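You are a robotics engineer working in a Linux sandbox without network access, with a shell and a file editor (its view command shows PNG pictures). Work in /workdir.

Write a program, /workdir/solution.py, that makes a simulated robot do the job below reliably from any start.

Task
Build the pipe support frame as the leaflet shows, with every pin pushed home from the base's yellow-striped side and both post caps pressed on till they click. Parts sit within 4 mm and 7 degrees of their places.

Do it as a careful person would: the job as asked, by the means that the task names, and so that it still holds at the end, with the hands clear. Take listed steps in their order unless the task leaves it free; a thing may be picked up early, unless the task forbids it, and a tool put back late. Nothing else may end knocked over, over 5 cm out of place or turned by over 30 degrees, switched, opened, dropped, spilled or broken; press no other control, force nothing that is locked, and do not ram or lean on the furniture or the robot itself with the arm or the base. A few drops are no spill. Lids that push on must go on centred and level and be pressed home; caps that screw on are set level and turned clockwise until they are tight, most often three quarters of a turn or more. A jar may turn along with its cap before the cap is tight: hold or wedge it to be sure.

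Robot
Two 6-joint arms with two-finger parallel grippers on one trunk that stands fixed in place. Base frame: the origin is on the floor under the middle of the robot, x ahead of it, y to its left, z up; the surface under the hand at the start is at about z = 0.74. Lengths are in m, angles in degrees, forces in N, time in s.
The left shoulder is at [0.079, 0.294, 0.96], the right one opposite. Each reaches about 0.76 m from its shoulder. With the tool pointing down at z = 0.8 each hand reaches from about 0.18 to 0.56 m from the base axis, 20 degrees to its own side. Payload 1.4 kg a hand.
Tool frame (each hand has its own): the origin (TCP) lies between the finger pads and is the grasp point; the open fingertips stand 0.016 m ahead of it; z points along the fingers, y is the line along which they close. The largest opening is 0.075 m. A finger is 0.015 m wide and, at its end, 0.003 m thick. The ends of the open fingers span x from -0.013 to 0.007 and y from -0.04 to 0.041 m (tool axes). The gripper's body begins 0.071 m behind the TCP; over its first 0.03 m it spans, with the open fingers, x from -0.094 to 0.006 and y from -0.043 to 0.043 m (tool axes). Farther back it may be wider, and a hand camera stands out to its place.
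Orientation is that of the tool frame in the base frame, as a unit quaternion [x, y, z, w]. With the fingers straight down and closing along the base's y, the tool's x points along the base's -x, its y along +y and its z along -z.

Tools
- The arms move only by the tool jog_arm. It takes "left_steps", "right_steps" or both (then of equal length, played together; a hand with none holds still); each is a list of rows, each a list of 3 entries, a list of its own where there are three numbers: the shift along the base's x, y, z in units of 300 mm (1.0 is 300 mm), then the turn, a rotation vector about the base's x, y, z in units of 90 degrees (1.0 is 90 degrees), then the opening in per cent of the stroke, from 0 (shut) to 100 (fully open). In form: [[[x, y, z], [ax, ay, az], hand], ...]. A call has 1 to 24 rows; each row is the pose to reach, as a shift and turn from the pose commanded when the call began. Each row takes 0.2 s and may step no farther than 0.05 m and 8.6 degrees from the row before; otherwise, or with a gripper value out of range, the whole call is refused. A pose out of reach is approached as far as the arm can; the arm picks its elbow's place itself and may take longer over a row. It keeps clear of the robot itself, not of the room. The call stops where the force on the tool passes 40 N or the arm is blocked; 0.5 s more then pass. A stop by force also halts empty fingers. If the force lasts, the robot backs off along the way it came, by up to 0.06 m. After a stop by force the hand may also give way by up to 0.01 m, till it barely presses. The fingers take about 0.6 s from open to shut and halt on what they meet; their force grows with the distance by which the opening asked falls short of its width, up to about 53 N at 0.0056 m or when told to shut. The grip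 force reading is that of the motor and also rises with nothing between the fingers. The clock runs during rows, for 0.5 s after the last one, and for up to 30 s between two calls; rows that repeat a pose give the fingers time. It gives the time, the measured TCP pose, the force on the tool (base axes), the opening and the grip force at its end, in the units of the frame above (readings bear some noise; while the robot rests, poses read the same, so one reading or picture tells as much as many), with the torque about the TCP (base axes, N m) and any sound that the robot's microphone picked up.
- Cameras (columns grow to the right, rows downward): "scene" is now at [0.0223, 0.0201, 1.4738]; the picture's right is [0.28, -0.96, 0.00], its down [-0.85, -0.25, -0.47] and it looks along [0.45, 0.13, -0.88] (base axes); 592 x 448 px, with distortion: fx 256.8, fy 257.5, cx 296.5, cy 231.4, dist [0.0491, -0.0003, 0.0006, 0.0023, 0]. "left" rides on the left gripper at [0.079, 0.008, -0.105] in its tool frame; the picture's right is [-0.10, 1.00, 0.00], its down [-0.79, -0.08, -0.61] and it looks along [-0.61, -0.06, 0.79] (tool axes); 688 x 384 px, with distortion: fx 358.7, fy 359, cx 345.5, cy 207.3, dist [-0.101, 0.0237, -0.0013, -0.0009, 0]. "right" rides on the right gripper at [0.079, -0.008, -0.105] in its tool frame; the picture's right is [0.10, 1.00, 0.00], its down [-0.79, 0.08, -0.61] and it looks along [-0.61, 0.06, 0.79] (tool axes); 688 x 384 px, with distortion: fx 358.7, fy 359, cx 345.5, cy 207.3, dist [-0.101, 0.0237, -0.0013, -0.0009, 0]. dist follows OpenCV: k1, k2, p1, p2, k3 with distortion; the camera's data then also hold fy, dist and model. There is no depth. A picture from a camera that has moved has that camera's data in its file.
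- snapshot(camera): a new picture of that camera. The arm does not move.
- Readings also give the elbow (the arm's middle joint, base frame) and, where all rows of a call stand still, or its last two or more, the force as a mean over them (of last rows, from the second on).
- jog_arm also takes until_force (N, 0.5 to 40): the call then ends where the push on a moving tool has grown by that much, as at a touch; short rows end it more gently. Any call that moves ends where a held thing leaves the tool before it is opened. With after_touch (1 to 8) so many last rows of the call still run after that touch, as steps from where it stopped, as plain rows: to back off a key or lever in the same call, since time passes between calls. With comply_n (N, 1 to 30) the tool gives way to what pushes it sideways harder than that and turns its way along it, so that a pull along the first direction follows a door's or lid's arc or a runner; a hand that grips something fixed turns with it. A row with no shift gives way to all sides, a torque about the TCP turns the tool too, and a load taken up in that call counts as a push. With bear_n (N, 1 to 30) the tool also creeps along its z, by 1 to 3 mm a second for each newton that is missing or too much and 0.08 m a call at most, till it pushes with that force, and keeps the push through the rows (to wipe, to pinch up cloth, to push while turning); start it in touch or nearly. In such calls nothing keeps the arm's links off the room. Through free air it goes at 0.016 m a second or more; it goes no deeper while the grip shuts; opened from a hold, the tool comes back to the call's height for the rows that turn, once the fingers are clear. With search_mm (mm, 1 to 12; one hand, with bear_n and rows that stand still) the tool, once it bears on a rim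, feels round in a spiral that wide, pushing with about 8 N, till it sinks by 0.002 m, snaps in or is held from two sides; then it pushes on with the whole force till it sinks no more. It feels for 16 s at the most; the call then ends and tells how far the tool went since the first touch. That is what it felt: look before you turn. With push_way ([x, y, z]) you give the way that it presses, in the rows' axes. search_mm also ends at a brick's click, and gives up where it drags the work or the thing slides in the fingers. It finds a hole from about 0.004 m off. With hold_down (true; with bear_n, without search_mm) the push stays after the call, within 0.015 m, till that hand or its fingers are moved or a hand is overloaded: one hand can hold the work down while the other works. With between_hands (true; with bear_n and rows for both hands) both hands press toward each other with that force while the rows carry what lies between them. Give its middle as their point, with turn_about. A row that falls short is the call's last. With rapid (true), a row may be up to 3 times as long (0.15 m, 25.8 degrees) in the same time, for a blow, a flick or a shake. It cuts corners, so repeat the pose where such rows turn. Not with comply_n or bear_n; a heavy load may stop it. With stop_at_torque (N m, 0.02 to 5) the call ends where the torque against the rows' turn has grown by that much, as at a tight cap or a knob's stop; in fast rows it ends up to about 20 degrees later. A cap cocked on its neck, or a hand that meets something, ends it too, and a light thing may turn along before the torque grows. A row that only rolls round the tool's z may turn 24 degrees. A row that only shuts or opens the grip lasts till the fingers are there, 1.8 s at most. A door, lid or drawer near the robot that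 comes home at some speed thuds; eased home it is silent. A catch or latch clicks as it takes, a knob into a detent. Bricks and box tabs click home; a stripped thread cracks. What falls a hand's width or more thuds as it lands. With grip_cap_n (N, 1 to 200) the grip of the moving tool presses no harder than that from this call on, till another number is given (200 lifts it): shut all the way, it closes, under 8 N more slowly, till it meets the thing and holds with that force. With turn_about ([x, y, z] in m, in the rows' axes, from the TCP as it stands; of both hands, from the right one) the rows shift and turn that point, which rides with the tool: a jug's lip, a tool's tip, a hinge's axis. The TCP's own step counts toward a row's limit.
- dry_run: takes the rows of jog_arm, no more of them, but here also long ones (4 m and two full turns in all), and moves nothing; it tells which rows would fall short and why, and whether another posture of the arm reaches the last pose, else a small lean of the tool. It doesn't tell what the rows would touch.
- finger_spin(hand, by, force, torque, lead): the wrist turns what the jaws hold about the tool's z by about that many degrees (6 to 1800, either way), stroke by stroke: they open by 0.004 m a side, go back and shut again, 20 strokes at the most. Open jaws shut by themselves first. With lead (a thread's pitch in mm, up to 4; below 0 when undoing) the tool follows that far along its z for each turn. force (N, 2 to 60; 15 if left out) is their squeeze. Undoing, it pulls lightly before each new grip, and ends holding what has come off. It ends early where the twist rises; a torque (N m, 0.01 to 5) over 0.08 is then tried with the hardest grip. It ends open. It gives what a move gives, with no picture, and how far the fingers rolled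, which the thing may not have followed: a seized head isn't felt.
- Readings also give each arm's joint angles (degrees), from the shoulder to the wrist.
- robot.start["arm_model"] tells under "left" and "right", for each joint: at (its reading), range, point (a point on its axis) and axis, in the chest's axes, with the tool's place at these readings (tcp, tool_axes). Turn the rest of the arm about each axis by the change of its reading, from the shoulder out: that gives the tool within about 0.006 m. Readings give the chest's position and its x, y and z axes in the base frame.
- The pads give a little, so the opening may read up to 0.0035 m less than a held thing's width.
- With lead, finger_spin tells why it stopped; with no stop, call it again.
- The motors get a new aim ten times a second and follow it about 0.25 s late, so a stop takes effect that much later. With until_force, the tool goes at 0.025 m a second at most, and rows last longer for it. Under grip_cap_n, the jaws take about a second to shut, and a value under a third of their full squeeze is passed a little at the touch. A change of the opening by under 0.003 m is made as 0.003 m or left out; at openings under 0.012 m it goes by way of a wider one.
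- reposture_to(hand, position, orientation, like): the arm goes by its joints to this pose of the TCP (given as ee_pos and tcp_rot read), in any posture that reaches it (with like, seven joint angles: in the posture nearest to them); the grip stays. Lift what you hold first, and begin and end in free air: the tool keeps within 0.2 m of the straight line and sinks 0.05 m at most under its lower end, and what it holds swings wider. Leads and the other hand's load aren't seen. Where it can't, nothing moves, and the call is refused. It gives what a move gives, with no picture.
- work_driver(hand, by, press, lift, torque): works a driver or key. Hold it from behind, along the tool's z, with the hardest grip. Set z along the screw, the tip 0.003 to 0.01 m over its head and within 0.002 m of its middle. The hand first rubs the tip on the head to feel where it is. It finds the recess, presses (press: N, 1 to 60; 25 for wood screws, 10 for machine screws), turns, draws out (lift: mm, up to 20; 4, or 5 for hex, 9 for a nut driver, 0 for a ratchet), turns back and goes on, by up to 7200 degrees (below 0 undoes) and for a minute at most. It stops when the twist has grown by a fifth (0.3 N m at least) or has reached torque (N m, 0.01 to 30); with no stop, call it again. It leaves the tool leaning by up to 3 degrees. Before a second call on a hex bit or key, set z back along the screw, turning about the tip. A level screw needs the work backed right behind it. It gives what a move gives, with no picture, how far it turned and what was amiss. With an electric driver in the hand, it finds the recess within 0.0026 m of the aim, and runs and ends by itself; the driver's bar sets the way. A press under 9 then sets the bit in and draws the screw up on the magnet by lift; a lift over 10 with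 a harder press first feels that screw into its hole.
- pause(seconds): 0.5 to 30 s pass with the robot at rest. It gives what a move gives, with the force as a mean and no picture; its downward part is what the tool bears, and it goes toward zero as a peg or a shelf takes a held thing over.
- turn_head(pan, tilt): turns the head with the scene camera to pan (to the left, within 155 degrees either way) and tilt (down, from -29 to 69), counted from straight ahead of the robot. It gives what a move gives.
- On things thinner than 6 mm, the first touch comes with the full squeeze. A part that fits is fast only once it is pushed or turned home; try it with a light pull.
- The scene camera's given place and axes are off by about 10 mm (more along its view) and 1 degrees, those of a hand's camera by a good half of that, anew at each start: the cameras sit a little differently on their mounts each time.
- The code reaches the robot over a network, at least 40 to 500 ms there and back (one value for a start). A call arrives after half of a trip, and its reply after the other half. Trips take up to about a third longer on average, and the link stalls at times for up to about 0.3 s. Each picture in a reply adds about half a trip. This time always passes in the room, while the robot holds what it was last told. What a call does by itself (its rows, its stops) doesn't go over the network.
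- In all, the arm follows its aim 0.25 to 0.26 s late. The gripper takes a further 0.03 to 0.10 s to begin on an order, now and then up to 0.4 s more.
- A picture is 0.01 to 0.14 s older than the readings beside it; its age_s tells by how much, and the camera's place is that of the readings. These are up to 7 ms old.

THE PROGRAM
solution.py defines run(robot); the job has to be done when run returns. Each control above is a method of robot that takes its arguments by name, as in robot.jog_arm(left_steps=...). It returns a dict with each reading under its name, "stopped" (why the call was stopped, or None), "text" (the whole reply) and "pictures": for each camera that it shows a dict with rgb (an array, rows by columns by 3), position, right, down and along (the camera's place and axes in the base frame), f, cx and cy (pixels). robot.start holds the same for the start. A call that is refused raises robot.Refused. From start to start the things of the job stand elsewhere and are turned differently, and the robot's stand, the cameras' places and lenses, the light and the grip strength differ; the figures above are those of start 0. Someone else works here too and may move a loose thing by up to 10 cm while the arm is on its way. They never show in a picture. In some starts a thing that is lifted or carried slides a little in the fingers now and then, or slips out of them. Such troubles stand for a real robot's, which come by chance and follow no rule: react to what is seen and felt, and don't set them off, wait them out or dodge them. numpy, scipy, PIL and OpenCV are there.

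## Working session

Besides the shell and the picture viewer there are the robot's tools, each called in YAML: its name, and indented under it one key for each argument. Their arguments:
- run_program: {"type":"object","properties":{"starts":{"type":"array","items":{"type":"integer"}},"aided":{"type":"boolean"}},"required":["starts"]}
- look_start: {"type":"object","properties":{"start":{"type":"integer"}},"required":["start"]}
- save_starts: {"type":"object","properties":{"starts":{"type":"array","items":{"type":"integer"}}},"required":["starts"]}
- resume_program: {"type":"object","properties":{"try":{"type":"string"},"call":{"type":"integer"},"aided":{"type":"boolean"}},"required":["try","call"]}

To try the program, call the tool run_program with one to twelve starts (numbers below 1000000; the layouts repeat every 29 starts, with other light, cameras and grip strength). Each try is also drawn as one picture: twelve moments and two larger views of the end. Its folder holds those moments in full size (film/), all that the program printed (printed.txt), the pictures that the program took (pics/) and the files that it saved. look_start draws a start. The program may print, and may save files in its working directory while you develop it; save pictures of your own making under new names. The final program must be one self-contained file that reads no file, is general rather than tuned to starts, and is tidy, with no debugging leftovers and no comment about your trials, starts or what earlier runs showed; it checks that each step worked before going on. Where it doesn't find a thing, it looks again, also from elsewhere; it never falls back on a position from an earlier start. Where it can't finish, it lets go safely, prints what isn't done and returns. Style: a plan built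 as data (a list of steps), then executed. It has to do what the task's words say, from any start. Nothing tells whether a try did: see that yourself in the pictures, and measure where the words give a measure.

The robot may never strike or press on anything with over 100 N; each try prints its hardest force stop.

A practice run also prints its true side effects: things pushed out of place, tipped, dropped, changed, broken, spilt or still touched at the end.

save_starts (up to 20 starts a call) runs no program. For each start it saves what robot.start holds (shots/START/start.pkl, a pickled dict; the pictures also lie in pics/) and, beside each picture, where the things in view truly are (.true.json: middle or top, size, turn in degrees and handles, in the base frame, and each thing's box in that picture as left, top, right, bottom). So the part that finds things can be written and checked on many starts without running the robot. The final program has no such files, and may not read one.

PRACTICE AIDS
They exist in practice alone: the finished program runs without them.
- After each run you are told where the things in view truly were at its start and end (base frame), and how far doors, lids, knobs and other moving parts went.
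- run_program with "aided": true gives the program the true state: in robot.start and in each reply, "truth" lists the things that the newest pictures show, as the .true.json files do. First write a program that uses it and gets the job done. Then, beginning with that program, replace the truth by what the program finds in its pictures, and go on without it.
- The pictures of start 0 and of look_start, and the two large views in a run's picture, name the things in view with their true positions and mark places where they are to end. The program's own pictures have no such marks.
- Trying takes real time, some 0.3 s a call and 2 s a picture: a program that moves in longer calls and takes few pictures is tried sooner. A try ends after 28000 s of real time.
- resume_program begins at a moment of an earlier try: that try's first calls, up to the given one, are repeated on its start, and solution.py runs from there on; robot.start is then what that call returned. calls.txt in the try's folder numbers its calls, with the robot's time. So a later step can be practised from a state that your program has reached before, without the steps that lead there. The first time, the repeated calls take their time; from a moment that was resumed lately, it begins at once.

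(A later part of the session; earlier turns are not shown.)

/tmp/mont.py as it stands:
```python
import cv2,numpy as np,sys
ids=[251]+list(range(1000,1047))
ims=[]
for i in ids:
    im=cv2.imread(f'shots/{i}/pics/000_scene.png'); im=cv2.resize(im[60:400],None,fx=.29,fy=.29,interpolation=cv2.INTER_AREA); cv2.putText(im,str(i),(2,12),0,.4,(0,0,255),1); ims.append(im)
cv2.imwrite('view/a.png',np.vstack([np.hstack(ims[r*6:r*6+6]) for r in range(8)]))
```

```bash
cd /workdir && cat src/70_handle.py
```

```text
# ---------------------------------------------------------------- taking parts up and putting them down

ON_TABLE = spread((1, 1, 0.2), (0.05, 0.05, 1))
NUDGED = spread((25, 25, 0.3), (0.05, 0.05, 12))
GRIPPED = spread((1, 0.4, 1), (0.6, 1.2, 0.6))
CANTED = spread((2, 1, 2), (4, 2.4, 3))
SLID = spread((5, 0.5, 5), (1, 7, 1))
LIFTS = np.array([shift(z=z) for z in (0.02, 0.012, 0.005)])
HANDY = 0.42
LAST_STRETCH = 8 * MM
JOLTS = np.array([pose(np.array((x, y, 0)) * MM, EZ * turn * DEG) for x, y, turn in
                  ((0, 0, 0), (6, 0, 3), (-6, 0, -3), (0, 6, -3), (0, -6, 3))])


@dataclass
class Grasp:
    """A way to take a part: the indices are those of pick_costs."""
    cost: float
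    arm: Arm
    part: Thing
    cants: np.ndarray
    hold: int
    twin: int
    cant: int
    way: int


def carrying_cants(part):
    return LEVEL if part.kind == "pin" else CANTS


def drags(place):
    """Short shifts that bring a part nearer to where the hands work best, the most telling first."""
    way = np.sign(HANDY - place[0, 3])
    return np.array([shift(way * length * np.cos(turn * DEG), length * np.sin(turn * DEG))
                     for length in (0.036, 0.026, 0.016) for turn in (0, -40, 40)])


class Handler:
    def __init__(self, bench):
        self.bench, self.belief = bench, bench.belief
        self.work_area = []

    def picks(self, arm, part, place, chosen, cants, but=()):
        """pick_costs for a part, were it at place and some things not there. Holds that have failed cost more."""
        obstacles = self.bench.obstacles(arm, [part, *but], [(place, part.shape.bulk)], arms=False)
        grips = GRIPS[part.kind]
        costs, tools = pick_costs(arm, grips, place, obstacles, chosen, cants), grips.twins @ grips.holds[:, None]
        for tool in (tool for hand, tool in part.tried if hand is arm):
            costs += 2 * np.exp(-(((tools - tool) * [2, 2, 2, 40]) ** 2).sum(axis=(2, 3)))[..., None, None]
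        return costs

    def choose(self, part, later=None, place=None, but=(), cants=LEVEL):
        """The cheapest grasp of a part, given what each arm's holds cost later on, or None."""
        grasps, own = [], GRIPS[part.kind].costs
        place = self.bench.place(part) if place is None else place
        for arm, costs in (later or dict.fromkeys(self.bench.arms, 0 * own)).items():
            if np.isfinite(costs).any():
                total = self.picks(arm, part, place, np.isfinite(costs), cants, but)
                total += (costs + own)[:, None, None, None]
                grasps.append(Grasp(total.min(), arm, part, cants, *np.unravel_index(total.argmin(), total.shape)))
        return min((grasp for grasp in grasps if np.isfinite(grasp.cost)), key=lambda grasp: grasp.cost, default=None)

    def approach(self, grasp):
        """The tool's poses from the grasp outwards."""
        grips = GRIPS[grasp.part.kind]
        sweeps = pick_sweeps(self.bench.place(grasp.part), grips.holds[[grasp.hold]], grips.twins, grasp.cants)
        return sweeps[0, grasp.twin, grasp.cant, grasp.way]

    def is_upright_cap(self, part):
        return part.kind == "cap" and self.bench.place(part)[2, 2] > 0.9

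    def suppose_upturned(self, cap):
        place = self.bench.place(cap) @ RESTS["cap"][1]
        self.bench.put(cap, None, place, in_axes(place, 9 * ON_TABLE))

    def feel_top(self, grasp):
        """Pinches the top of a cap, which looks much the same either way up, to make sure that it is the wide head."""
        arm, tool, opening = grasp.arm, self.approach(grasp)[0], grasp.arm.opening
        top = apply(self.bench.place(grasp.part), CAP_HEIGHT * MM * EZ)
        arm.settle(shift(z=top[2] - 5 * MM - apply(tool, FINGER_END)[:, 2].min()) @ tool, 0.8)
        arm.set_grip(0, touching=True)
        width = arm.width
        arm.set_grip(opening, touching=True)
        if abs(width - PLUG_WIDTH) < 7.5:
            self.suppose_upturned(grasp.part)
            raise Setback("a cap stands on its head")

    def confirm(self, arm, part):
        """Measures a part that is about to be taken, and makes sure that it still lies as the grasp was planned."""
        before = self.bench.place(part)
        self.belief.loosen(part, in_axes(before, ON_TABLE))
        if not self.bench.look(arm, part, in_axes(before, NUDGED / (16 if part.kind == "pin" else 1))):
            if self.is_upright_cap(part):
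                self.suppose_upturned(part)
                if self.bench.look(arm, part, in_axes(before, NUDGED / 9)):
                    raise Setback("a cap stands on its head")
            part.credit = -1
            raise Setback(f"a {part.kind} isn't where it was")
        distance, angle = gap(before, self.bench.place(part))
        if distance > 0.01 or angle > 8:
            part.tried = []
            raise Setback(f"a {part.kind} has moved")

    def close_on(self, grasp):
        """Shuts the fingers on a part; gives by what step the pads are off their aim."""
        arm, part, grips = grasp.arm, grasp.part, GRIPS[grasp.part.kind]
        self.bench.other(arm).park()
        part.tried.append((arm, grips.twins[grasp.twin] @ grips.holds[grasp.hold]))
        roomy = arm.room(self.bench.obstacles(arm), arm.solve(self.approach(grasp)[3:]), STROKE)[0] > 8 * MM
        arm.reopen(STROKE if roomy else grips.widths[grasp.hold] + PLAY)
        arm.travel(self.approach(grasp)[3])
        self.confirm(arm, part)
        arm.opening = grips.widths[grasp.hold] + PLAY
        arm.glide(self.approach(grasp)[3])
        arm.glide(self.approach(grasp)[2])
        if self.bench.measure(self.bench.snap(arm), part) is False:
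            self.confirm(arm, part)
        arm.glide(self.approach(grasp)[1])
        if self.is_upright_cap(part):
            self.feel_top(grasp)
        arm.settle(self.approach(grasp)[0], 0.8)
        off = step_between(self.approach(grasp)[0] @ pose(PAD), arm.tool @ pose(PAD))
        if np.linalg.norm(off[:3]) > 4 * MM:
            raise Setback(f"something keeps the fingers off a {part.kind}")
        arm.set_grip(0, touching=True)
        return off

    def take(self, grasp):
        """Grips a part and lifts it."""
        arm, part, grips = grasp.arm, grasp.part, GRIPS[grasp.part.kind]
        off = self.close_on(grasp)
        if abs(arm.width - grips.widths[grasp.hold]) > 5:
            raise Setback(f"the {part.kind} isn't between the fingers")
        hold = nudge(grips.holds[grasp.hold] @ pose(PAD), off * [1, 0, 1, 0, 1, 0]) @ pose(-PAD)
        self.lift(arm, part, hold, CANTED if grasp.cant else GRIPPED)
        part.tried.pop()

    def pluck(self, grasp):
        """Takes up a part by feel alone, with the fingers wide open."""
        arm = grasp.arm
        self.bench.other(arm).park()
        arm.reopen(STROKE)
        arm.travel(self.approach(grasp)[3])
        arm.glide(self.approach(grasp)[0], 4)
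        arm.set_grip(0, touching=True)
        self.lift(arm, grasp.part, GRIPS[grasp.part.kind].holds[grasp.hold], SLID)

    def lift(self, arm, part, hold, doubt):
        self.bench.put(part, arm, inverse(hold), spread(0, 0))
        self.loosen_load(arm, doubt)
        for lifted in LIFTS @ arm.tool:
            if joint_slack(arm.solve(lifted)) > 1:
                arm.glide(lifted, 5)
                break
        arm.withdraw()
        self.check_load(arm, [self.bench.snap(arm)])

    def about_pads(self, arm, cov):
        """A covariance of the load's pose in the fingers, given in tool axes about the pads, in the load's axes."""
        to_load = adjoint(inverse(self.belief.means[arm.load]) @ pose(PAD))
        return to_load @ cov @ to_load.T

    def loosen_load(self, arm, cov):
        self.belief.loosen(arm.load, self.about_pads(arm, cov))

    def check_load(self, arm, pictures):
        """Measures how the load sits in the fingers, where it may have slid; gives whether it sits as it did."""
        if arm.width < 8:
            raise Setback(f"the {arm.load.kind} has slipped out")
        self.loosen_load(arm, SLID / 400)
        slid = self.bench.follow(pictures, arm.load, self.about_pads(arm, SLID))
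        return any([self.bench.measure(picture, arm.load) for picture in pictures]) and not slid

    def spots(self, part, rest, avoid):
        """Free places for a part to rest in, by spot and turn; the spots nearest to it come first."""
        here = self.bench.place(part)[:3, 3]
        grid = np.array([(x, y, TABLE) for x in np.arange(0.21, 0.64, 0.02) for y in np.arange(-0.6, 0.6, 0.02)])
        grid = grid[np.argsort(np.linalg.norm(grid - here, axis=1))]
        places = shifts(grid)[:, None] @ np.array(turns_about(EZ, 8)) @ rest
        others = self.bench.bodies(thing for thing in self.bench.things if thing is not part)
        obstacles = Obstacles([(shift(0.03, 0, -0.05), ROOM[:1]), *self.bench.keep_out, *others, *avoid])
        corners = np.vstack([list(itertools.product(*limits)) for limits in part.shape.bulk])
        flat = places.reshape(-1, 4, 4)
        free = self.bench.table_room(apply(flat, corners)).min(axis=1) > 0.012
        free[free] = obstacles.room([(flat[free], part.shape.skin, 0)]) > 0.022
        found, free = [], free.reshape(places.shape[:2])
        for i in np.flatnonzero(free.any(axis=1)):
            if all(np.linalg.norm(grid[i] - grid[j]) > 0.055 or (free[i] & ~free[j]).any() for j in found):
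                found.append(i)
        return [places[i][free[i]] for i in found]

    def set_down(self, arm, place):
        """Puts the load down on the table."""
        part = arm.load
        arm.travel(shift(z=HOVER + LAST_STRETCH) @ place @ inverse(self.belief.means[part]))
        self.check_load(arm, [self.bench.snap(arm)])
        goal = place @ inverse(self.belief.means[part])
        arm.glide(shift(z=LAST_STRETCH) @ goal)
        arm.probe(goal, -EZ, np.arange(4, -16, -2.5) * MM, [PAD])
        arm.set_grip(arm.width + 12)
        self.bench.put(part, None, place, in_axes(place, 4 * ON_TABLE))
        arm.withdraw()
        arm.reopen(STROKE)
        self.bench.look(arm, part, in_axes(place, NUDGED / 9))

    def move(self, part, rests, suits=None, avoid=()):
        """Moves a part to the nearest free place that suits(place); gives whether there is one that a hand can do."""
        grips, here, cants = GRIPS[part.kind], self.bench.place(part), carrying_cants(part)
        picks = {arm: self.picks(arm, part, here, grips.every, cants).min(axis=(1, 2, 3)) + grips.costs
                 for arm in self.bench.arms}
        arms = sorted((arm for arm in picks if np.isfinite(picks[arm].min())), key=lambda arm: picks[arm].min())
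        for rest, more, arm in itertools.product(rests, (self.work_area, []), arms):
            obstacles = self.bench.obstacles(arm, [part], arms=False)
            for places in self.spots(part, rest, [*avoid, *more])[:40]:
                later = put_costs(arm, grips, places, -EZ, LAST_STRETCH, obstacles, picks[arm] < picks[arm].min() + 5)
                totals = (later + picks[arm][:, None]).min(axis=0)
                for i in np.argsort(totals):
                    if np.isfinite(totals[i]) and (suits is None or suits(places[i])):
                        self.take(self.choose(part, {arm: later[:, i]}, cants=cants))
                        self.set_down(arm, places[i])
                        return True
        return False

    def drag_out(self, part):
        """Drags a part out of a spot where the jaws can't close squarely on it; gives whether a hand can."""
        grasp = self.choose(part, cants=AWKWARD)
        if not grasp:
            return False
        arm, tools, opening = grasp.arm, self.approach(grasp), GRIPS[part.kind].widths[grasp.hold] + PLAY
        pads, steps = pose(apply(tools[0], PAD)), drags(self.bench.place(part))
        moves = steps @ pads @ spin(EZ, AWKWARD[grasp.cant, 1]) @ inverse(pads)
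        obstacles = self.bench.obstacles(arm, [part], arms=False)
        free = obstacles.room([(shift(z=0.008) @ moves @ self.bench.place(part), part.shape.skin, 0)]) > 0.007
        free &= np.isfinite(arm.rate(steps[:, None] @ tools, obstacles, opening))
        if free.any():
            self.close_on(grasp)
            arm.glide(steps[free][0] @ arm.tool, 4, touching=True)
            arm.set_grip(opening)
            place = moves[free][0] @ self.bench.place(part)
            self.bench.put(part, None, place, in_axes(place, 9 * ON_TABLE))
            arm.withdraw()
            self.bench.look(arm, part, in_axes(place, NUDGED / 9))
        return free.any()

    def free(self, part):
        """Makes a part that no hand can take free to be taken; gives whether there was anything to do."""
        others = [other for other in self.bench.things if other.loose and other is not part]
        place = self.bench.place(part)
        if self.choose(part, cants=carrying_cants(part)):
            return False
        grasp, room = self.choose(part, but=others, cants=carrying_cants(part)), []
        if not grasp:
            if self.drag_out(part):
                return True
            grasp, room = self.choose(part, but=others, cants=AWKWARD), [(drags(place)[0] @ place, part.shape.bulk)]
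        room = room + grasp.arm.swept(self.approach(grasp)) if grasp else []
        in_the_way = [other for other in self.bench.loose_in(room) if other is not part]
        in_the_way.sort(key=lambda other: gap(self.bench.place(other), place)[0])
        return any(self.move(other, RESTS[other.kind][:2], avoid=room) for other in in_the_way)

    def clear(self, bodies, but=()):
        """Moves the loose parts, but for some, out of some boxes."""
        for _ in range(12):
            in_the_way = [part for part in self.bench.loose_in(bodies) if part not in but]
            if not in_the_way:
                return
            in_the_way.sort(key=lambda part: -np.ptp(part.shape.skin, axis=0).max())
            if not any(self.move(part, RESTS[part.kind][:2], avoid=bodies) for part in in_the_way):
                if not any(self.free(part) for part in in_the_way):
                    break
        raise Setback(f"a {in_the_way[0].kind} can't be moved out of the way")

    def suits(self, part, later, place):
        """Whether a part that is put down at about place can be taken with a hold that will do later on."""
        middle = pose(place[:3, 3])
        return all(self.choose(part, later, jolted) for jolted in middle @ JOLTS @ inverse(middle) @ place)

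    def righter_rests(self, part):
        """The ways to rest that are more upright than the way a part lies."""
        return [rest for rest in RESTS[part.kind] if rest[2, 2] > self.bench.place(part)[2, 2] + 0.5]

    def ready_to_right(self, part):
        """Moves a part to where a hand can take it so as to lay it more upright; gives whether it has."""
        grips = GRIPS[part.kind]
        places = [place for rest in self.righter_rests(part) for turned in self.spots(part, rest, [])[:40:6]
                  for place in turned]
        if not places:
            return False
        later = {arm: put_costs(arm, grips, np.array(places), -EZ, LAST_STRETCH,
                                self.bench.obstacles(arm, [part], arms=False), grips.every).min(axis=1)
                 for arm in self.bench.arms}
        return self.move(part, RESTS[part.kind], partial(self.suits, part, later))

    def lay_anew(self, parts, later):
        """Makes a step to lay one of some parts so that a hold suits both there and later on; gives whether it has."""
        if not any(np.isfinite(costs).any() for costs in later.values()):
            return False
        remedies = (lambda part: self.move(part, RESTS[part.kind], partial(self.suits, part, later)),
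                    lambda part: self.move(part, self.righter_rests(part)), self.ready_to_right, self.free)
        return any(remedy(part) for remedy in remedies for part in parts)

    def unload(self, arm):
        """Puts down what the hand holds, in any way that it can rest, or else tilted as it is."""
        part, hold = arm.load, inverse(self.belief.means[arm.load])
        obstacles, tilted = self.bench.obstacles(arm), pose(turn=self.bench.place(part)[:3, :3])
        rests = [*RESTS[part.kind], shift(z=-apply(tilted, part.shape.skin)[:, 2].min()) @ tilted]
        for rest, avoid, least in itertools.product(rests, (self.work_area, []), (LEEWAY, 0)):
            for places in self.spots(part, rest, avoid):
                places = (places[:, None] @ GRIPS[part.kind].twins).reshape(-1, 4, 4)
                costs = arm.rate(put_sweeps(places, -EZ, LAST_STRETCH, hold[None])[0], obstacles, arm.width + 10, least)
                if np.isfinite(costs.min()):
                    return self.set_down(arm, places[costs.argmin()])
        raise Setback(f"no place to put the {part.kind} down")
```

```bash
cd /workdir && ls runs/045_start378 | head -30; ls runs/045_start378/pics | wc -l; grep -n "" runs/045_start378/printed.txt | head -40; tools/n 045_start378 700 1000 | head -120
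```

```text
calls.txt
film
film.png
log.pkl
notes.txt
pics
printed.txt
solution.py
state_1104.pkl
state_1458.pkl
state_1515.pkl
state_1607.pkl
state_1917.pkl
state_2215.pkl
state_2265.pkl
state_2336.pkl
state_705.pkl
802
1:survey [ 1. -5. -0.] 21 pics FALSE holder [0.518, -0.3, 0.74]
2:[702] DROP bar [0.458, 0.041, 1.003]
3:[705] upper crossbar: dropped
4:[1104] cradle on the upper crossbar: the cradle doesn't go in
5:[1512] DROP cradle [0.278, -0.096, 0.927]
6:[1515] cradle on the upper crossbar: dropped
7:[1604] DROP cradle [0.498, -0.066, 0.961]
8:[2262] DROP cradle [0.241, 0.001, 0.899]
9:[2333] DROP cradle [0.322, 0.083, 0.952]
10:[2340] Not done: cradle on the upper crossbar; cap on the left post; fit the
11:cpu 306 calls 2340
[702] DROP bar [0.458, 0.041, 1.003]
[703] !! ['heard: thud']
[705] PRINT fit the upper crossbar: dropped
[705] travel right [0.16, -0.5, 1.0]
[709]   search 709 bar new FOUND c0 [0.568, 0.008, 0.74] y124 t0 n392 sup 0.65 sur 3 col 0.92 sh 0.50 ok | [0.56, 0.004, 0.74] y120 t0 n385 sup 0.46 sur 3 col 0.72 sh 0.6
[709] peer_at bar [0.564, 0.009, 0.74]
[709] travel left [0.531, 0.164, 0.891]
[712]   search 712 bar old FOUND c1 [0.572, 0.016, 0.74] y128 t0 n394 sup 0.77 sur 4 col 0.94 sh 0.81 ok | [0.564, 0.012, 0.74] y124 t0 n395 sup 0.76 sur 3 col 0.94 sh 0.
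[712] mount ======== upper crossbar
[712] take left bar cost 2.0 hold 16 [-15.   0.  18.] lean 40 twin 2 cant 0 way 0
[712] travel left [0.537, 0.055, 0.8]
[722]   pinch left 29.9
[725]      truth-belief bar [-1. -4. -1.] tilt 177 2.8 yaw -53.0 -53.6
[725]   MOVED bar [-2.5  0.3  1.6 -0.1 -0.3  0.3]
[725] travel left [0.443, -0.078, 0.975]
[728]      truth-belief bar [ 1. -8. -2.] tilt 178 2.0 yaw -82.0 -82.3
[730]      truth-belief bar [ 1. -7. -1.] tilt 180 0.5 yaw -81.0 -81.7
[730]   doubts_at_mouth -> [0.8  0.83]
[731] travel right [0.406, -0.261, 1.008]
[733]      truth-belief bar [ 1. -7. -1.] tilt 180 0.5 yaw -81.0 -81.7
[734]      truth-belief bar [ 1. -7. -1.] tilt 180 0.5 yaw -81.0 -81.7
[734]   doubts_at_mouth -> [0.48 0.5 ]
[750]   probe -> short 51.8 side [-1.6 -0.4  0. ]
[752]      truth-belief bar [ 2. -6. -1.] tilt 179 0.6 yaw -81.0 -81.2
[758]      truth-belief bar [ 3. -5. -2.] tilt 179 0.1 yaw -81.0 -81.4
[758]   doubts_at_mouth -> [1.15 1.17]
[758] travel right [0.394, -0.213, 1.029]
[760]      truth-belief bar [ 2. -6. -1.] tilt 179 0.3 yaw -81.0 -81.3
[761]      truth-belief bar [ 2. -6. -1.] tilt 179 0.3 yaw -81.0 -81.3
[761]   doubts_at_mouth -> [0.6  0.58]
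[761] travel right [0.283, -0.062, 1.035]
[764]      truth-belief bar [ 2. -5. -1.] tilt 179 0.6 yaw -81.0 -81.3
[765]      truth-belief bar [ 2. -5. -1.] tilt 179 0.6 yaw -81.0 -81.3
[791]   probe -> short 1.4 side [ 0.3 -0.4 -0. ]
[791] travel right [0.16, -0.5, 1.0]
[793] !! ["left hand out of reach, approached as far as the arm can: row 1 (row 1: the arm can't take that pose from this posture; short by 0.0 m and 3.0 degrees)"]
[796] travel left [0.369, -0.092, 0.973]
[798]   inspect -> upper crossbar [-0.1  0.7  0.4]
[798] mount ======== cradle on the upper crossbar
[798] take left cradle cost 1.0 hold 21 [ 0.  0. 20.] lean 40 twin 0 cant 0 way 0
[798] travel left [0.523, 0.346, 0.802]
[811]   pinch left 38.5
[814]      truth-belief cradle [-2. -5.  0.] tilt 0 0.2 yaw -119.0 61.1
[814] travel left [0.443, -0.093, 0.955]
[817]      truth-belief cradle [ 1. -5. -1.] tilt 1 0.6 yaw 99.0 -81.5
[821]      truth-belief cradle [ 3. -5. -0.] tilt 0 0.3 yaw 99.0 -81.7
[821]   doubts_at_mouth -> [0.5]
[835]   probe -> short 8.1 side [-1.8  0.1  0. ]
[837]      truth-belief cradle [ 3. -5.  0.] tilt 1 0.9 yaw 99.0 -81.6
[839]      truth-belief cradle [ 3. -5. -0.] tilt 1 0.8 yaw 99.0 -81.7
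[839]   doubts_at_mouth -> [0.53]
[839] travel right [0.327, -0.164, 1.053]
[841]      truth-belief cradle [ 2. -4. -1.] tilt 1 0.9 yaw 99.0 -81.9
[842]      truth-belief cradle [ 2. -4. -1.] tilt 1 0.9 yaw 99.0 -81.9
[842]   doubts_at_mouth -> [0.31]
[860]   probe -> short 8.2 side [-1.4  0.2  0. ]
[862]      truth-belief cradle [ 1. -6. -1.] tilt 1 0.9 yaw 99.0 -82.0
[864]      truth-belief cradle [ 2. -6. -2.] tilt 1 1.0 yaw 99.0 -82.1
[864]   doubts_at_mouth -> [0.51]
[864] travel right [0.325, -0.161, 1.053]
[866]      truth-belief cradle [ 2. -6. -1.] tilt 1 1.1 yaw 99.0 -82.2
[867]      truth-belief cradle [ 2. -6. -1.] tilt 1 1.1 yaw 99.0 -82.2
[867]   doubts_at_mouth -> [0.3]
[877]   probe -> short 8.5 side [-0.4 -0.3  0. ]
[879]      truth-belief cradle [ 2. -5. -0.] tilt 1 1.5 yaw 99.0 -81.7
[882]      truth-belief cradle [ 3. -4. -0.] tilt 1 1.0 yaw 100.0 -81.7
[882]   doubts_at_mouth -> [0.51]
[882] travel right [0.326, -0.159, 1.053]
[884]      truth-belief cradle [ 3. -5. -0.] tilt 1 0.9 yaw 100.0 -81.8
[885]      truth-belief cradle [ 3. -5. -0.] tilt 1 0.9 yaw 100.0 -81.8
[885]   doubts_at_mouth -> [0.3]
[895]   probe -> short 8.3 side [-2.9 -0.7  0. ]
[897]      truth-belief cradle [ 2. -6.  1.] tilt 1 1.3 yaw 99.0 -81.9
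[900]      truth-belief cradle [ 2. -6. -1.] tilt 1 1.2 yaw 99.0 -81.9
[900]   doubts_at_mouth -> [0.5]
[900] travel right [0.331, -0.17, 1.052]
[902]      truth-belief cradle [ 2. -6. -1.] tilt 1 1.3 yaw 99.0 -82.1
[903]      truth-belief cradle [ 2. -6. -1.] tilt 1 1.3 yaw 99.0 -82.1
[903]   doubts_at_mouth -> [0.3]
[921]   probe -> short 8.5 side [-1.9 -0.6  0. ]
[923]      truth-belief cradle [ 3. -4. -0.] tilt 1 1.1 yaw 99.0 -81.7
[926]      truth-belief cradle [ 2. -5.  0.] tilt 1 1.2 yaw 99.0 -81.9
[926]   doubts_at_mouth -> [0.51]
[926] travel right [0.336, -0.178, 1.052]
[928]      truth-belief cradle [ 3. -5. -1.] tilt 1 1.3 yaw 99.0 -82.0
[929]      truth-belief cradle [ 3. -5. -1.] tilt 1 1.3 yaw 99.0 -82.0
[929]   doubts_at_mouth -> [0.3]
[939]   probe -> short 8.4 side [-0.8  0.8  0. ]
[941]      truth-belief cradle [ 2. -5. -1.] tilt 1 1.1 yaw 99.0 -81.8
[943]      truth-belief cradle [ 2. -6. -1.] tilt 1 1.3 yaw 99.0 -82.0
[943]   doubts_at_mouth -> [0.51]
[943] travel right [0.338, -0.18, 1.053]
[945]      truth-belief cradle [ 3. -6. -1.] tilt 1 1.5 yaw 99.0 -82.0
[946]      truth-belief cradle [ 3. -6. -1.] tilt 1 1.5 yaw 99.0 -82.0
[946]   doubts_at_mouth -> [0.3]
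[956]   probe -> short 8.0 side [-1.7 -1.4  0. ]
[958]      truth-belief cradle [ 2. -5.  1.] tilt 1 1.2 yaw 100.0 -81.7
[961]      truth-belief cradle [ 2. -6.  0.] tilt 1 1.4 yaw 99.0 -82.0
[961]   doubts_at_mouth -> [0.5]
[961] travel right [0.335, -0.177, 1.053]
[963]      truth-belief cradle [ 3. -6. -1.] tilt 1 1.3 yaw 99.0 -82.0
[964]      truth-belief cradle [ 3. -6. -1.] tilt 1 1.3 yaw 99.0 -82.0
[964]   doubts_at_mouth -> [0.31]
[974]   probe -> short 8.1 side [-1.9  1.   0. ]
[976]      truth-belief cradle [ 2. -6.  0.] tilt 2 1.7 yaw 99.0 -82.0
[979]      truth-belief cradle [ 3. -5. -1.] tilt 2 1.4 yaw 99.0 -81.8
[979]   doubts_at_mouth -> [0.51]
[979] travel right [0.349, -0.191, 1.052]
[981]      truth-belief cradle [ 3. -6. -0.] tilt 2 1.5 yaw 99.0 -82.1
[982]      truth-belief cradle [ 3. -6. -0.] tilt 2 1.5 yaw 99.0 -82.1
[982]   doubts_at_mouth -> [0.31]
[992]   probe -> short 8.2 side [-2.2 -1.1  0. ]
[994]      truth-belief cradle [ 2. -5. -1.] tilt 1 1.2 yaw 99.0 -81.6
[996]      truth-belief cradle [ 3. -5. -0.] tilt 1 1.2 yaw 99.0 -81.8
[996]   doubts_at_mouth -> [0.51]
[996] travel right [0.342, -0.183, 1.054]
[998]      truth-belief cradle [ 2. -5. -1.] tilt 1 1.1 yaw 99.0 -82.0
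[999]      truth-belief cradle [ 2. -5. -1.] tilt 1 1.1 yaw 99.0 -82.0
[999]   doubts_at_mouth -> [0.31]
```

```bash
cd /workdir && ls runs/045_start378/pics | grep png | awk -F_ '{print $0}' | sed -n 1,400p | tr '\n' ' ' | head -c 6000; echo; sed -n 700,730p runs/045_start378/calls.txt | cut -c1-160; cat tools/mont.py
```

```text
000_left.png 000_right.png 000_scene.png 008_scene.png 015_left.png 018_left.png 024_left.png 027_left.png 032_left.png 036_left.png 042_right.png 045_right.png 049_right.png 052_right.png 056_right.png 060_right.png 063_right.png 065_right.png 068_right.png 071_right.png 075_right.png 078_right.png 085_left.png 089_left.png 093_left.png 096_left.png 1001_left.png 1003_right.png 1004_left.png 1016_left.png 1019_left.png 1021_right.png 1022_left.png 1035_left.png 1038_left.png 103_left.png 1040_right.png 1041_left.png 1053_left.png 1055_left.png 1057_right.png 1058_left.png 105_left.png 1069_left.png 1071_left.png 1073_right.png 1074_left.png 1093_left.png 1096_left.png 1098_right.png 1099_left.png 1118_left.png 1120_left.png 1122_right.png 1123_left.png 1142_left.png 1147_left.png 1149_right.png 1150_left.png 1169_left.png 116_left.png 1180_left.png 1188_scene.png 1193_right.png 1196_right.png 1205_right.png 1209_right.png 1211_right.png 1223_right.png 1225_right.png 1228_left.png 1229_right.png 1249_right.png 124_left.png 1252_right.png 1254_left.png 1255_right.png 1276_right.png 1279_right.png 127_right.png 1281_left.png 1282_right.png 1302_right.png 1304_right.png 1306_left.png 1307_right.png 1327_right.png 1331_right.png 1333_left.png 1334_right.png 1351_right.png 1353_right.png 1355_left.png 1356_right.png 1375_right.png 1377_right.png 1379_left.png 1380_right.png 1396_right.png 1398_right.png 1400_left.png 1401_right.png 1417_right.png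 1422_right.png 1424_left.png 1425_right.png 1437_right.png 1440_right.png 1442_left.png 1443_right.png 1463_right.png 1466_right.png 1468_left.png 1469_right.png 147_left.png 1488_right.png 1490_right.png 1492_left.png 1493_right.png 149_right.png 1504_right.png 1508_right.png 1510_left.png 1511_right.png 1530_right.png 1542_right.png 1548_scene.png 154_left.png 1553_right.png 1556_right.png 1563_right.png 1583_scene.png 1587_right.png 158_left.png 1595_left.png 1598_left.png 1605_left.png 1609_left.png 1619_left.png 1629_right.png 1632_right.png 1638_right.png 165_left.png 1677_scene.png 1680_left.png 1689_right.png 168_left.png 1692_right.png 1698_right.png 1703_right.png 1715_right.png 1719_right.png 171_left.png 1722_right.png 1728_right.png 1732_right.png 1734_right.png 1737_left.png 1738_right.png 174_right.png 1751_right.png 1754_right.png 1757_left.png 1758_right.png 175_left.png 1770_right.png 1772_right.png 1774_left.png 1775_right.png 1791_right.png 1794_right.png 1796_left.png 1797_right.png 1809_right.png 1811_right.png 1813_left.png 1814_right.png 1829_right.png 1831_right.png 1833_left.png 1834_right.png 1844_right.png 1846_right.png 1848_left.png 1849_right.png 1860_right.png 1864_right.png 1867_left.png 1868_right.png 1879_right.png 1881_right.png 1883_left.png 1884_right.png 1895_right.png 1897_right.png 1899_left.png 1900_right.png 1911_right.png 1914_right.png 1916_left.png 1917_right.png 1927_right.png 1930_right.png 1932_left.png 1933_right.png 1951_right.png 1953_right.png 1955_left.png 1956_right.png 1971_right.png 1973_right.png 1975_left.png 1976_right.png 1993_right.png 2004_right.png 2010_scene.png 2015_right.png 2018_right.png 2024_right.png 2028_right.png 2030_right.png 2033_left.png 2034_right.png 2050_right.png 2052_right.png 2055_left.png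 2056_right.png 2072_right.png 2075_right.png 2077_left.png 2078_right.png 207_left.png 2090_right.png 2092_right.png 2094_left.png 2095_right.png 2106_right.png 2108_right.png 2110_left.png 2111_right.png 2121_right.png 2124_right.png 2127_left.png 2128_right.png 2140_right.png 2142_right.png 2145_left.png 2146_right.png 2164_right.png 2166_right.png 2168_left.png 2169_right.png 2179_right.png 217_right.png 2181_right.png 2183_left.png 2184_right.png 2199_right.png 2202_right.png 2204_left.png 2205_right.png 220_right.png 2216_right.png 2218_right.png 2220_left.png 2221_right.png 2231_right.png 2234_right.png 2236_left.png 2237_right.png 2247_right.png 2250_right.png 2252_left.png 2253_right.png 2267_right.png 2269_right.png 2271_left.png 2272_right.png 227_right.png 2293_right.png 2304_right.png 2310_scene.png 2315_right.png 2318_right.png 231_right.png 2326_right.png 2340_scene.png 2343_left.png 234_right.png 2352_right.png 2355_right.png 2361_right.png 2365_right.png 2376_right.png 2379_right.png 2382_right.png 2388_right.png 240_left.png 241_right.png 276_right.png 278_right.png 281_right.png 288_right.png 292_right.png 294_right.png 324_right.png 327_right.png 330_right.png 340_right.png 344_right.png 346_right.png 372_right.png 375_left.png 379_left.png 385_left.png 390_left.png 392_left.png 417_left.png 420_right.png 423_right.png 433_right.png 436_right.png 438_right.png 463_right.png 466_right.png 469_right.png 475_right.png 479_right.png 482_right.png 518_right.png 522_right.png 525_right.png 534_right.png 538_right.png 540_right.png 564_right.png 570_left.png 573_left.png 582_left.png 585_left.png 587_left.png 606_left.png 609_left.png 613_right.png 614_left.png 650_left.png 652_left.png 655_left.png 664_left.png 668_left.png 671_left.png 691_left.png 694_left.png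 696_right.png 697_left.png 723_left.png 734_right.png 737_right.png 743_right.png 763_scene.png 766_left.png 768_left.png 771_left.png 779_left.png 782_left.png 784_left.png 788_right.png 789_left.png 807_left.png 813_left.png 815_right.png 816_left.png 819_right.png 820_left.png 854_left.png 858_left.png 861_left.png 870_left.png 873_left.png 877_left.png 894_left.png 896_left.png 898_right.png 899_left.png 919_left.png 921_left.png 923_right.png 924_left.png 936_left.png 939_left.png 941_right.png 942_left.png 954_left.png 957_left.png 960_right.png 961_left.png 981_left.png 984_left.png 986_right.png 987_left.png 
700 1111.3 s jog_arm
701 1112.7 s jog_arm
702 1113.8 s jog_arm
703 1115.7 s jog_arm
704 1117.4 s pause
705 1119.4 s jog_arm
706 1124.6 s jog_arm
707 1127.5 s jog_arm
708 1129.0 s turn_head
709 1129.3 s snapshot
710 1140.2 s jog_arm
711 1141.6 s jog_arm
712 1141.8 s snapshot
713 1158.9 s jog_arm
714 1159.2 s snapshot
715 1161.2 s jog_arm
716 1162.5 s jog_arm
717 1162.8 s snapshot
718 1164.3 s jog_arm
719 1165.5 s jog_arm
720 1166.6 s jog_arm
721 1167.5 s jog_arm
722 1169.3 s jog_arm
723 1171.1 s jog_arm
724 1173.1 s jog_arm
725 1173.4 s snapshot
726 1177.0 s jog_arm
727 1179.3 s jog_arm
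728 1179.6 s snapshot
729 1181.2 s jog_arm
730 1181.5 s snapshot
import sys, cv2, numpy as np
def mont(files, out, cols=2, scale=1.0):
    ims=[cv2.imread(f) if isinstance(f,str) else f for f in files]
    ims=[cv2.resize(i,None,fx=scale,fy=scale,interpolation=cv2.INTER_CUBIC if scale>1 else cv2.INTER_AREA) for i in ims]
    h=max(i.shape[0] for i in ims); w=max(i.shape[1] for i in ims)
    rows=(len(ims)+cols-1)//cols
    M=np.zeros((rows*h,cols*w,3),np.uint8)
    for k,i in enumerate(ims):
        r,c=divmod(k,cols); M[r*h:r*h+i.shape[0],c*w:c*w+i.shape[1]]=i
        if isinstance(files[k],str): cv2.putText(M,'/'.join(files[k].split('/')[-3:])[-34:],(c*w+3,r*h+12),0,0.4,(0,255,255),1)
    cv2.imwrite(out,M)
if __name__=='__main__':
    mont(sys.argv[4:],sys.argv[1],int(sys.argv[2]),float(sys.argv[3]))
```

```bash
cd /workdir && P=runs/045_start378/pics; tools/py tools/mont.py view/a.png 2 1.2 $P/655_left.png $P/664_left.png $P/766_left.png $P/768_left.png $P/858_left.png $P/898_right.png
```

```text
(no output)
```

View /workdir/view/a.png

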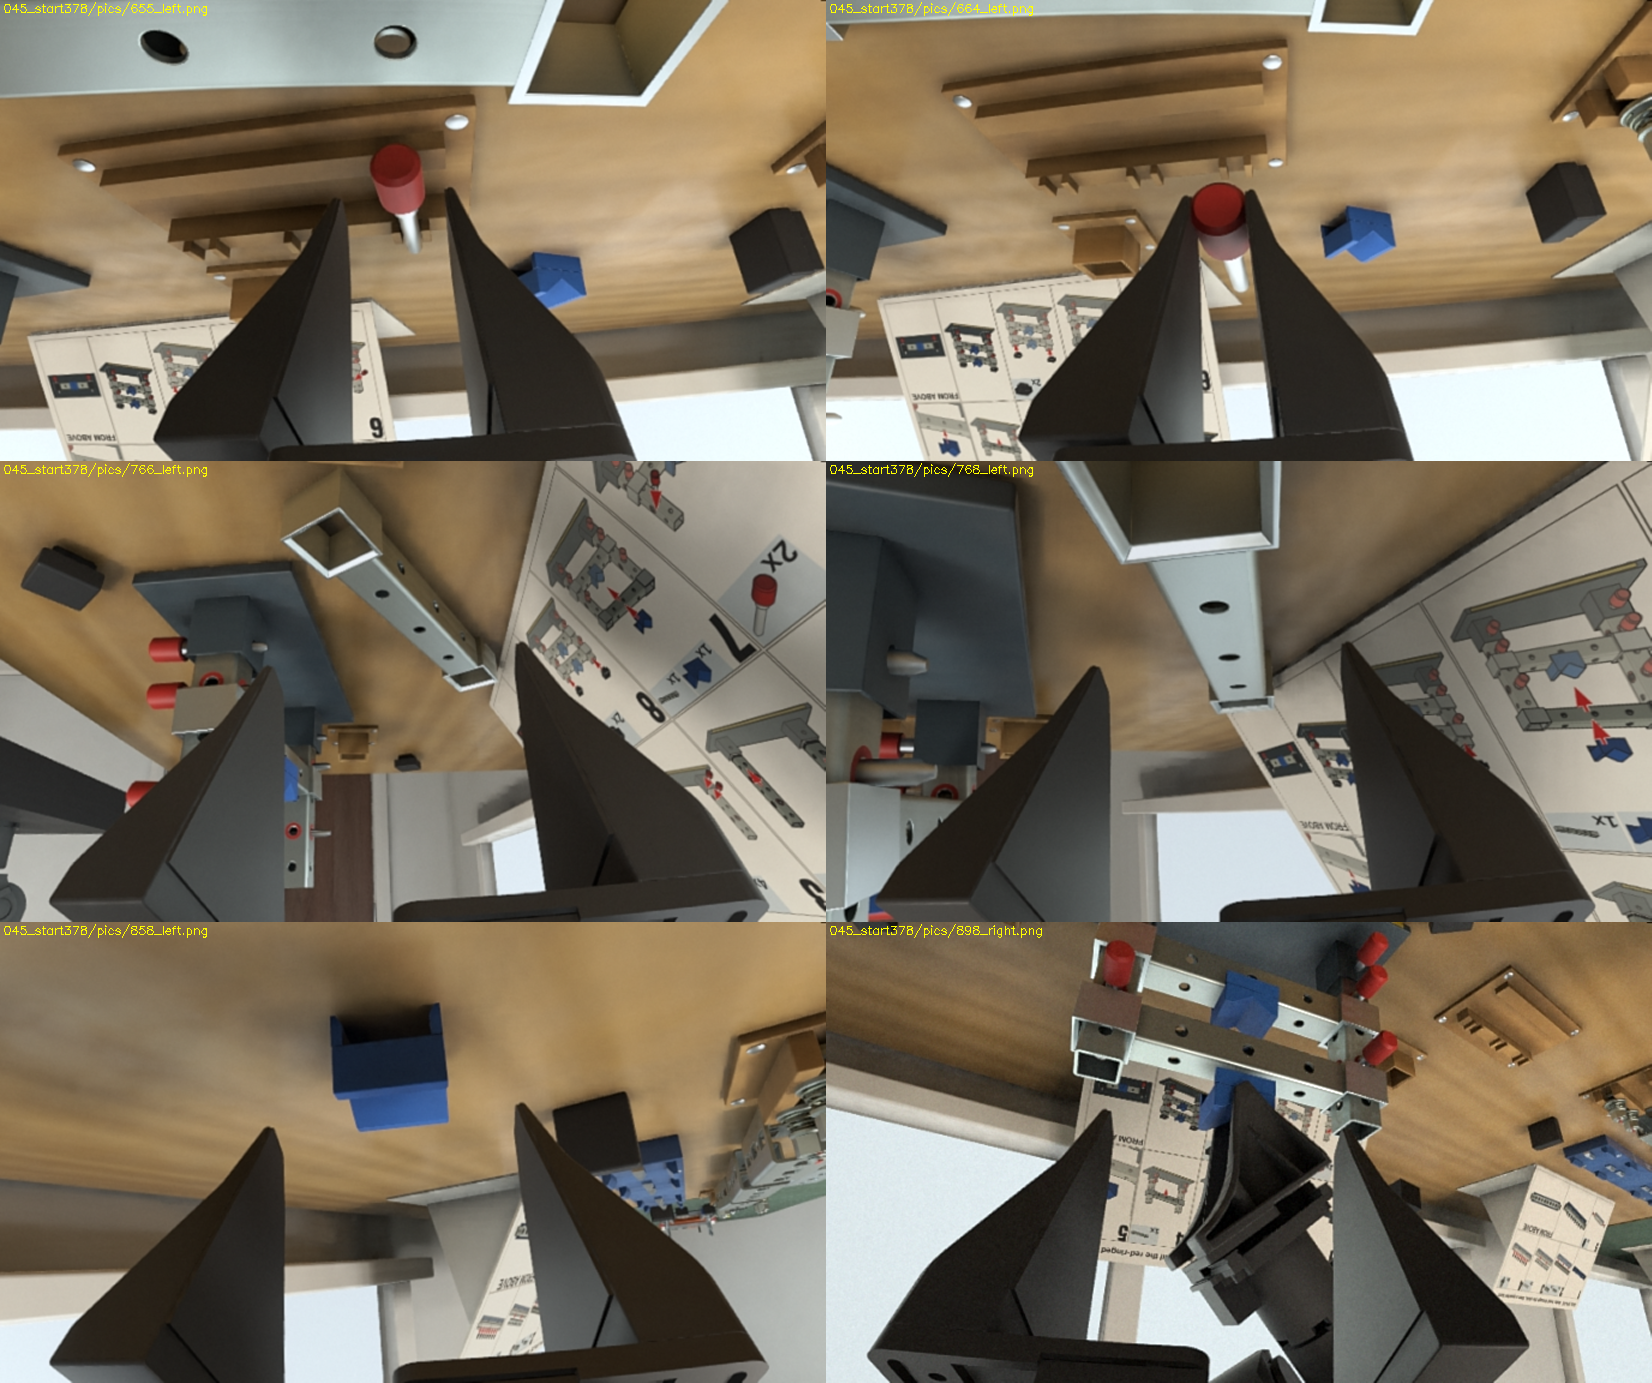

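```bash
cd /workdir && for r in runs/04[1245]_start* runs/038_start*; do echo -n "$(basename $r): "; awk '/mount ====/{c=($0 ~ /cradle/)} c && /probe -> short/{printf "%s ", $5} /truth-belief bar/{t=$0} /inspect -> (lower|upper) crossbar/{match(t,/tilt [0-9]+/); printf "[bar %s] ", substr(t,RSTART,RLENGTH)}' $r/notes.txt | cut -c1-200; echo; done
```

```text
041_start360: [bar ] 0.3 -2.0 [bar ] 0.5 

041_start361: [bar ] 0.5 -1.6 [bar ] -0.6 

041_start362: [bar ] -1.1 [bar ] -0.7 

041_start363: [bar ] -0.5 -0.6 [bar ] -0.7 

041_start364: [bar ] -1.0 [bar ] 1.5 -0.7 

041_start365: [bar ] -1.6 [bar ] -1.6 0.4 

041_start366: [bar ] -1.1 [bar ] -0.6 

041_start367: [bar ] -1.3 [bar ] 0.3 

041_start368: [bar ] -0.6 [bar ] 0.1 

041_start369: [bar ] -2.2 -1.8 [bar ] -0.4 

041_start370: [bar ] -1.1 [bar ] -0.6 

041_start371: [bar ] -1.9 [bar ] -0.9 

042_start372: 
042_start373: [bar ] -1.0 0.9 -1.0 1.4 1.8 1.4 0.8 0.2 1.3 0.7 0.5 -0.2 0.1 0.0 0.8 -0.2 0.6 -0.2 0.5 -0.7 0.6 -0.3 0.6 -0.3 0.8 0.6 -0.3 -0.1 0.6 -0.4 -0.2 -0.4 

042_start374: [bar ] -1.4 0.1 -1.3 [bar ] 

042_start375: [bar ] 0.9 -1.5 [bar ] 0.9 -0.9 

042_start376: 
042_start377: [bar ] -0.5 -0.4 

044_start373: [bar tilt 1] -1.6 0.2 0.0 

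045_start378: [bar tilt 0] -1.4 [bar tilt 179] 8.1 8.2 8.5 8.3 8.5 8.4 8.0 8.1 8.2 9.1 10.5 11.7 10.0 10.8 -0.8 7.8 8.1 8.3 7.9 7.6 8.0 10.5 8.0 8.1 7.5 10.8 10.4 10.4 8.2 -0.8 1.6 -2.6 8.4 8.6 9.0 8.9 9.1 11.8 9.8

045_start379: [bar tilt 1] 0.1 -1.4 [bar tilt 1] -1.9 

045_start380: [bar tilt 0] -0.4 -0.8 

045_start381: [bar tilt 0] -1.1 -0.9 [bar tilt 0] -0.7 2.2 0.3 

045_start382: [bar tilt 1] -1.4 [bar tilt 2] 0.0 

045_start383: [bar tilt 1] -1.6 [bar tilt 1] 0.5 -1.0 

045_start384: [bar tilt 0] -1.4 [bar tilt 0] -0.6 -0.1 

045_start385: [bar tilt 1] -1.5 

038_start348: [bar ] -2.0 [bar ] -0.4 

038_start349: [bar ] -1.2 [bar ] 0.3 

038_start350: [bar ] -0.5 -1.8 [bar ] -1.1 

038_start351: [bar ] 3.7 -1.9 [bar ] 0.0 

038_start352: [bar ] -0.8 [bar ] 0.3 

038_start353: [bar ] -1.5 [bar ] -0.8 

038_start354: [bar ] -2.2 [bar ] -0.8 

038_start355: [bar ] -1.1 [bar ] -0.9 

038_start356: [bar ] -2.2 [bar ] 0.1 

038_start357: [bar ] -1.3 [bar ] -0.6 

038_start358: [bar ] -1.6 [bar ] -0.4 

038_start359: [bar ] -1.2 [bar ] -0.4 -0.2 
```

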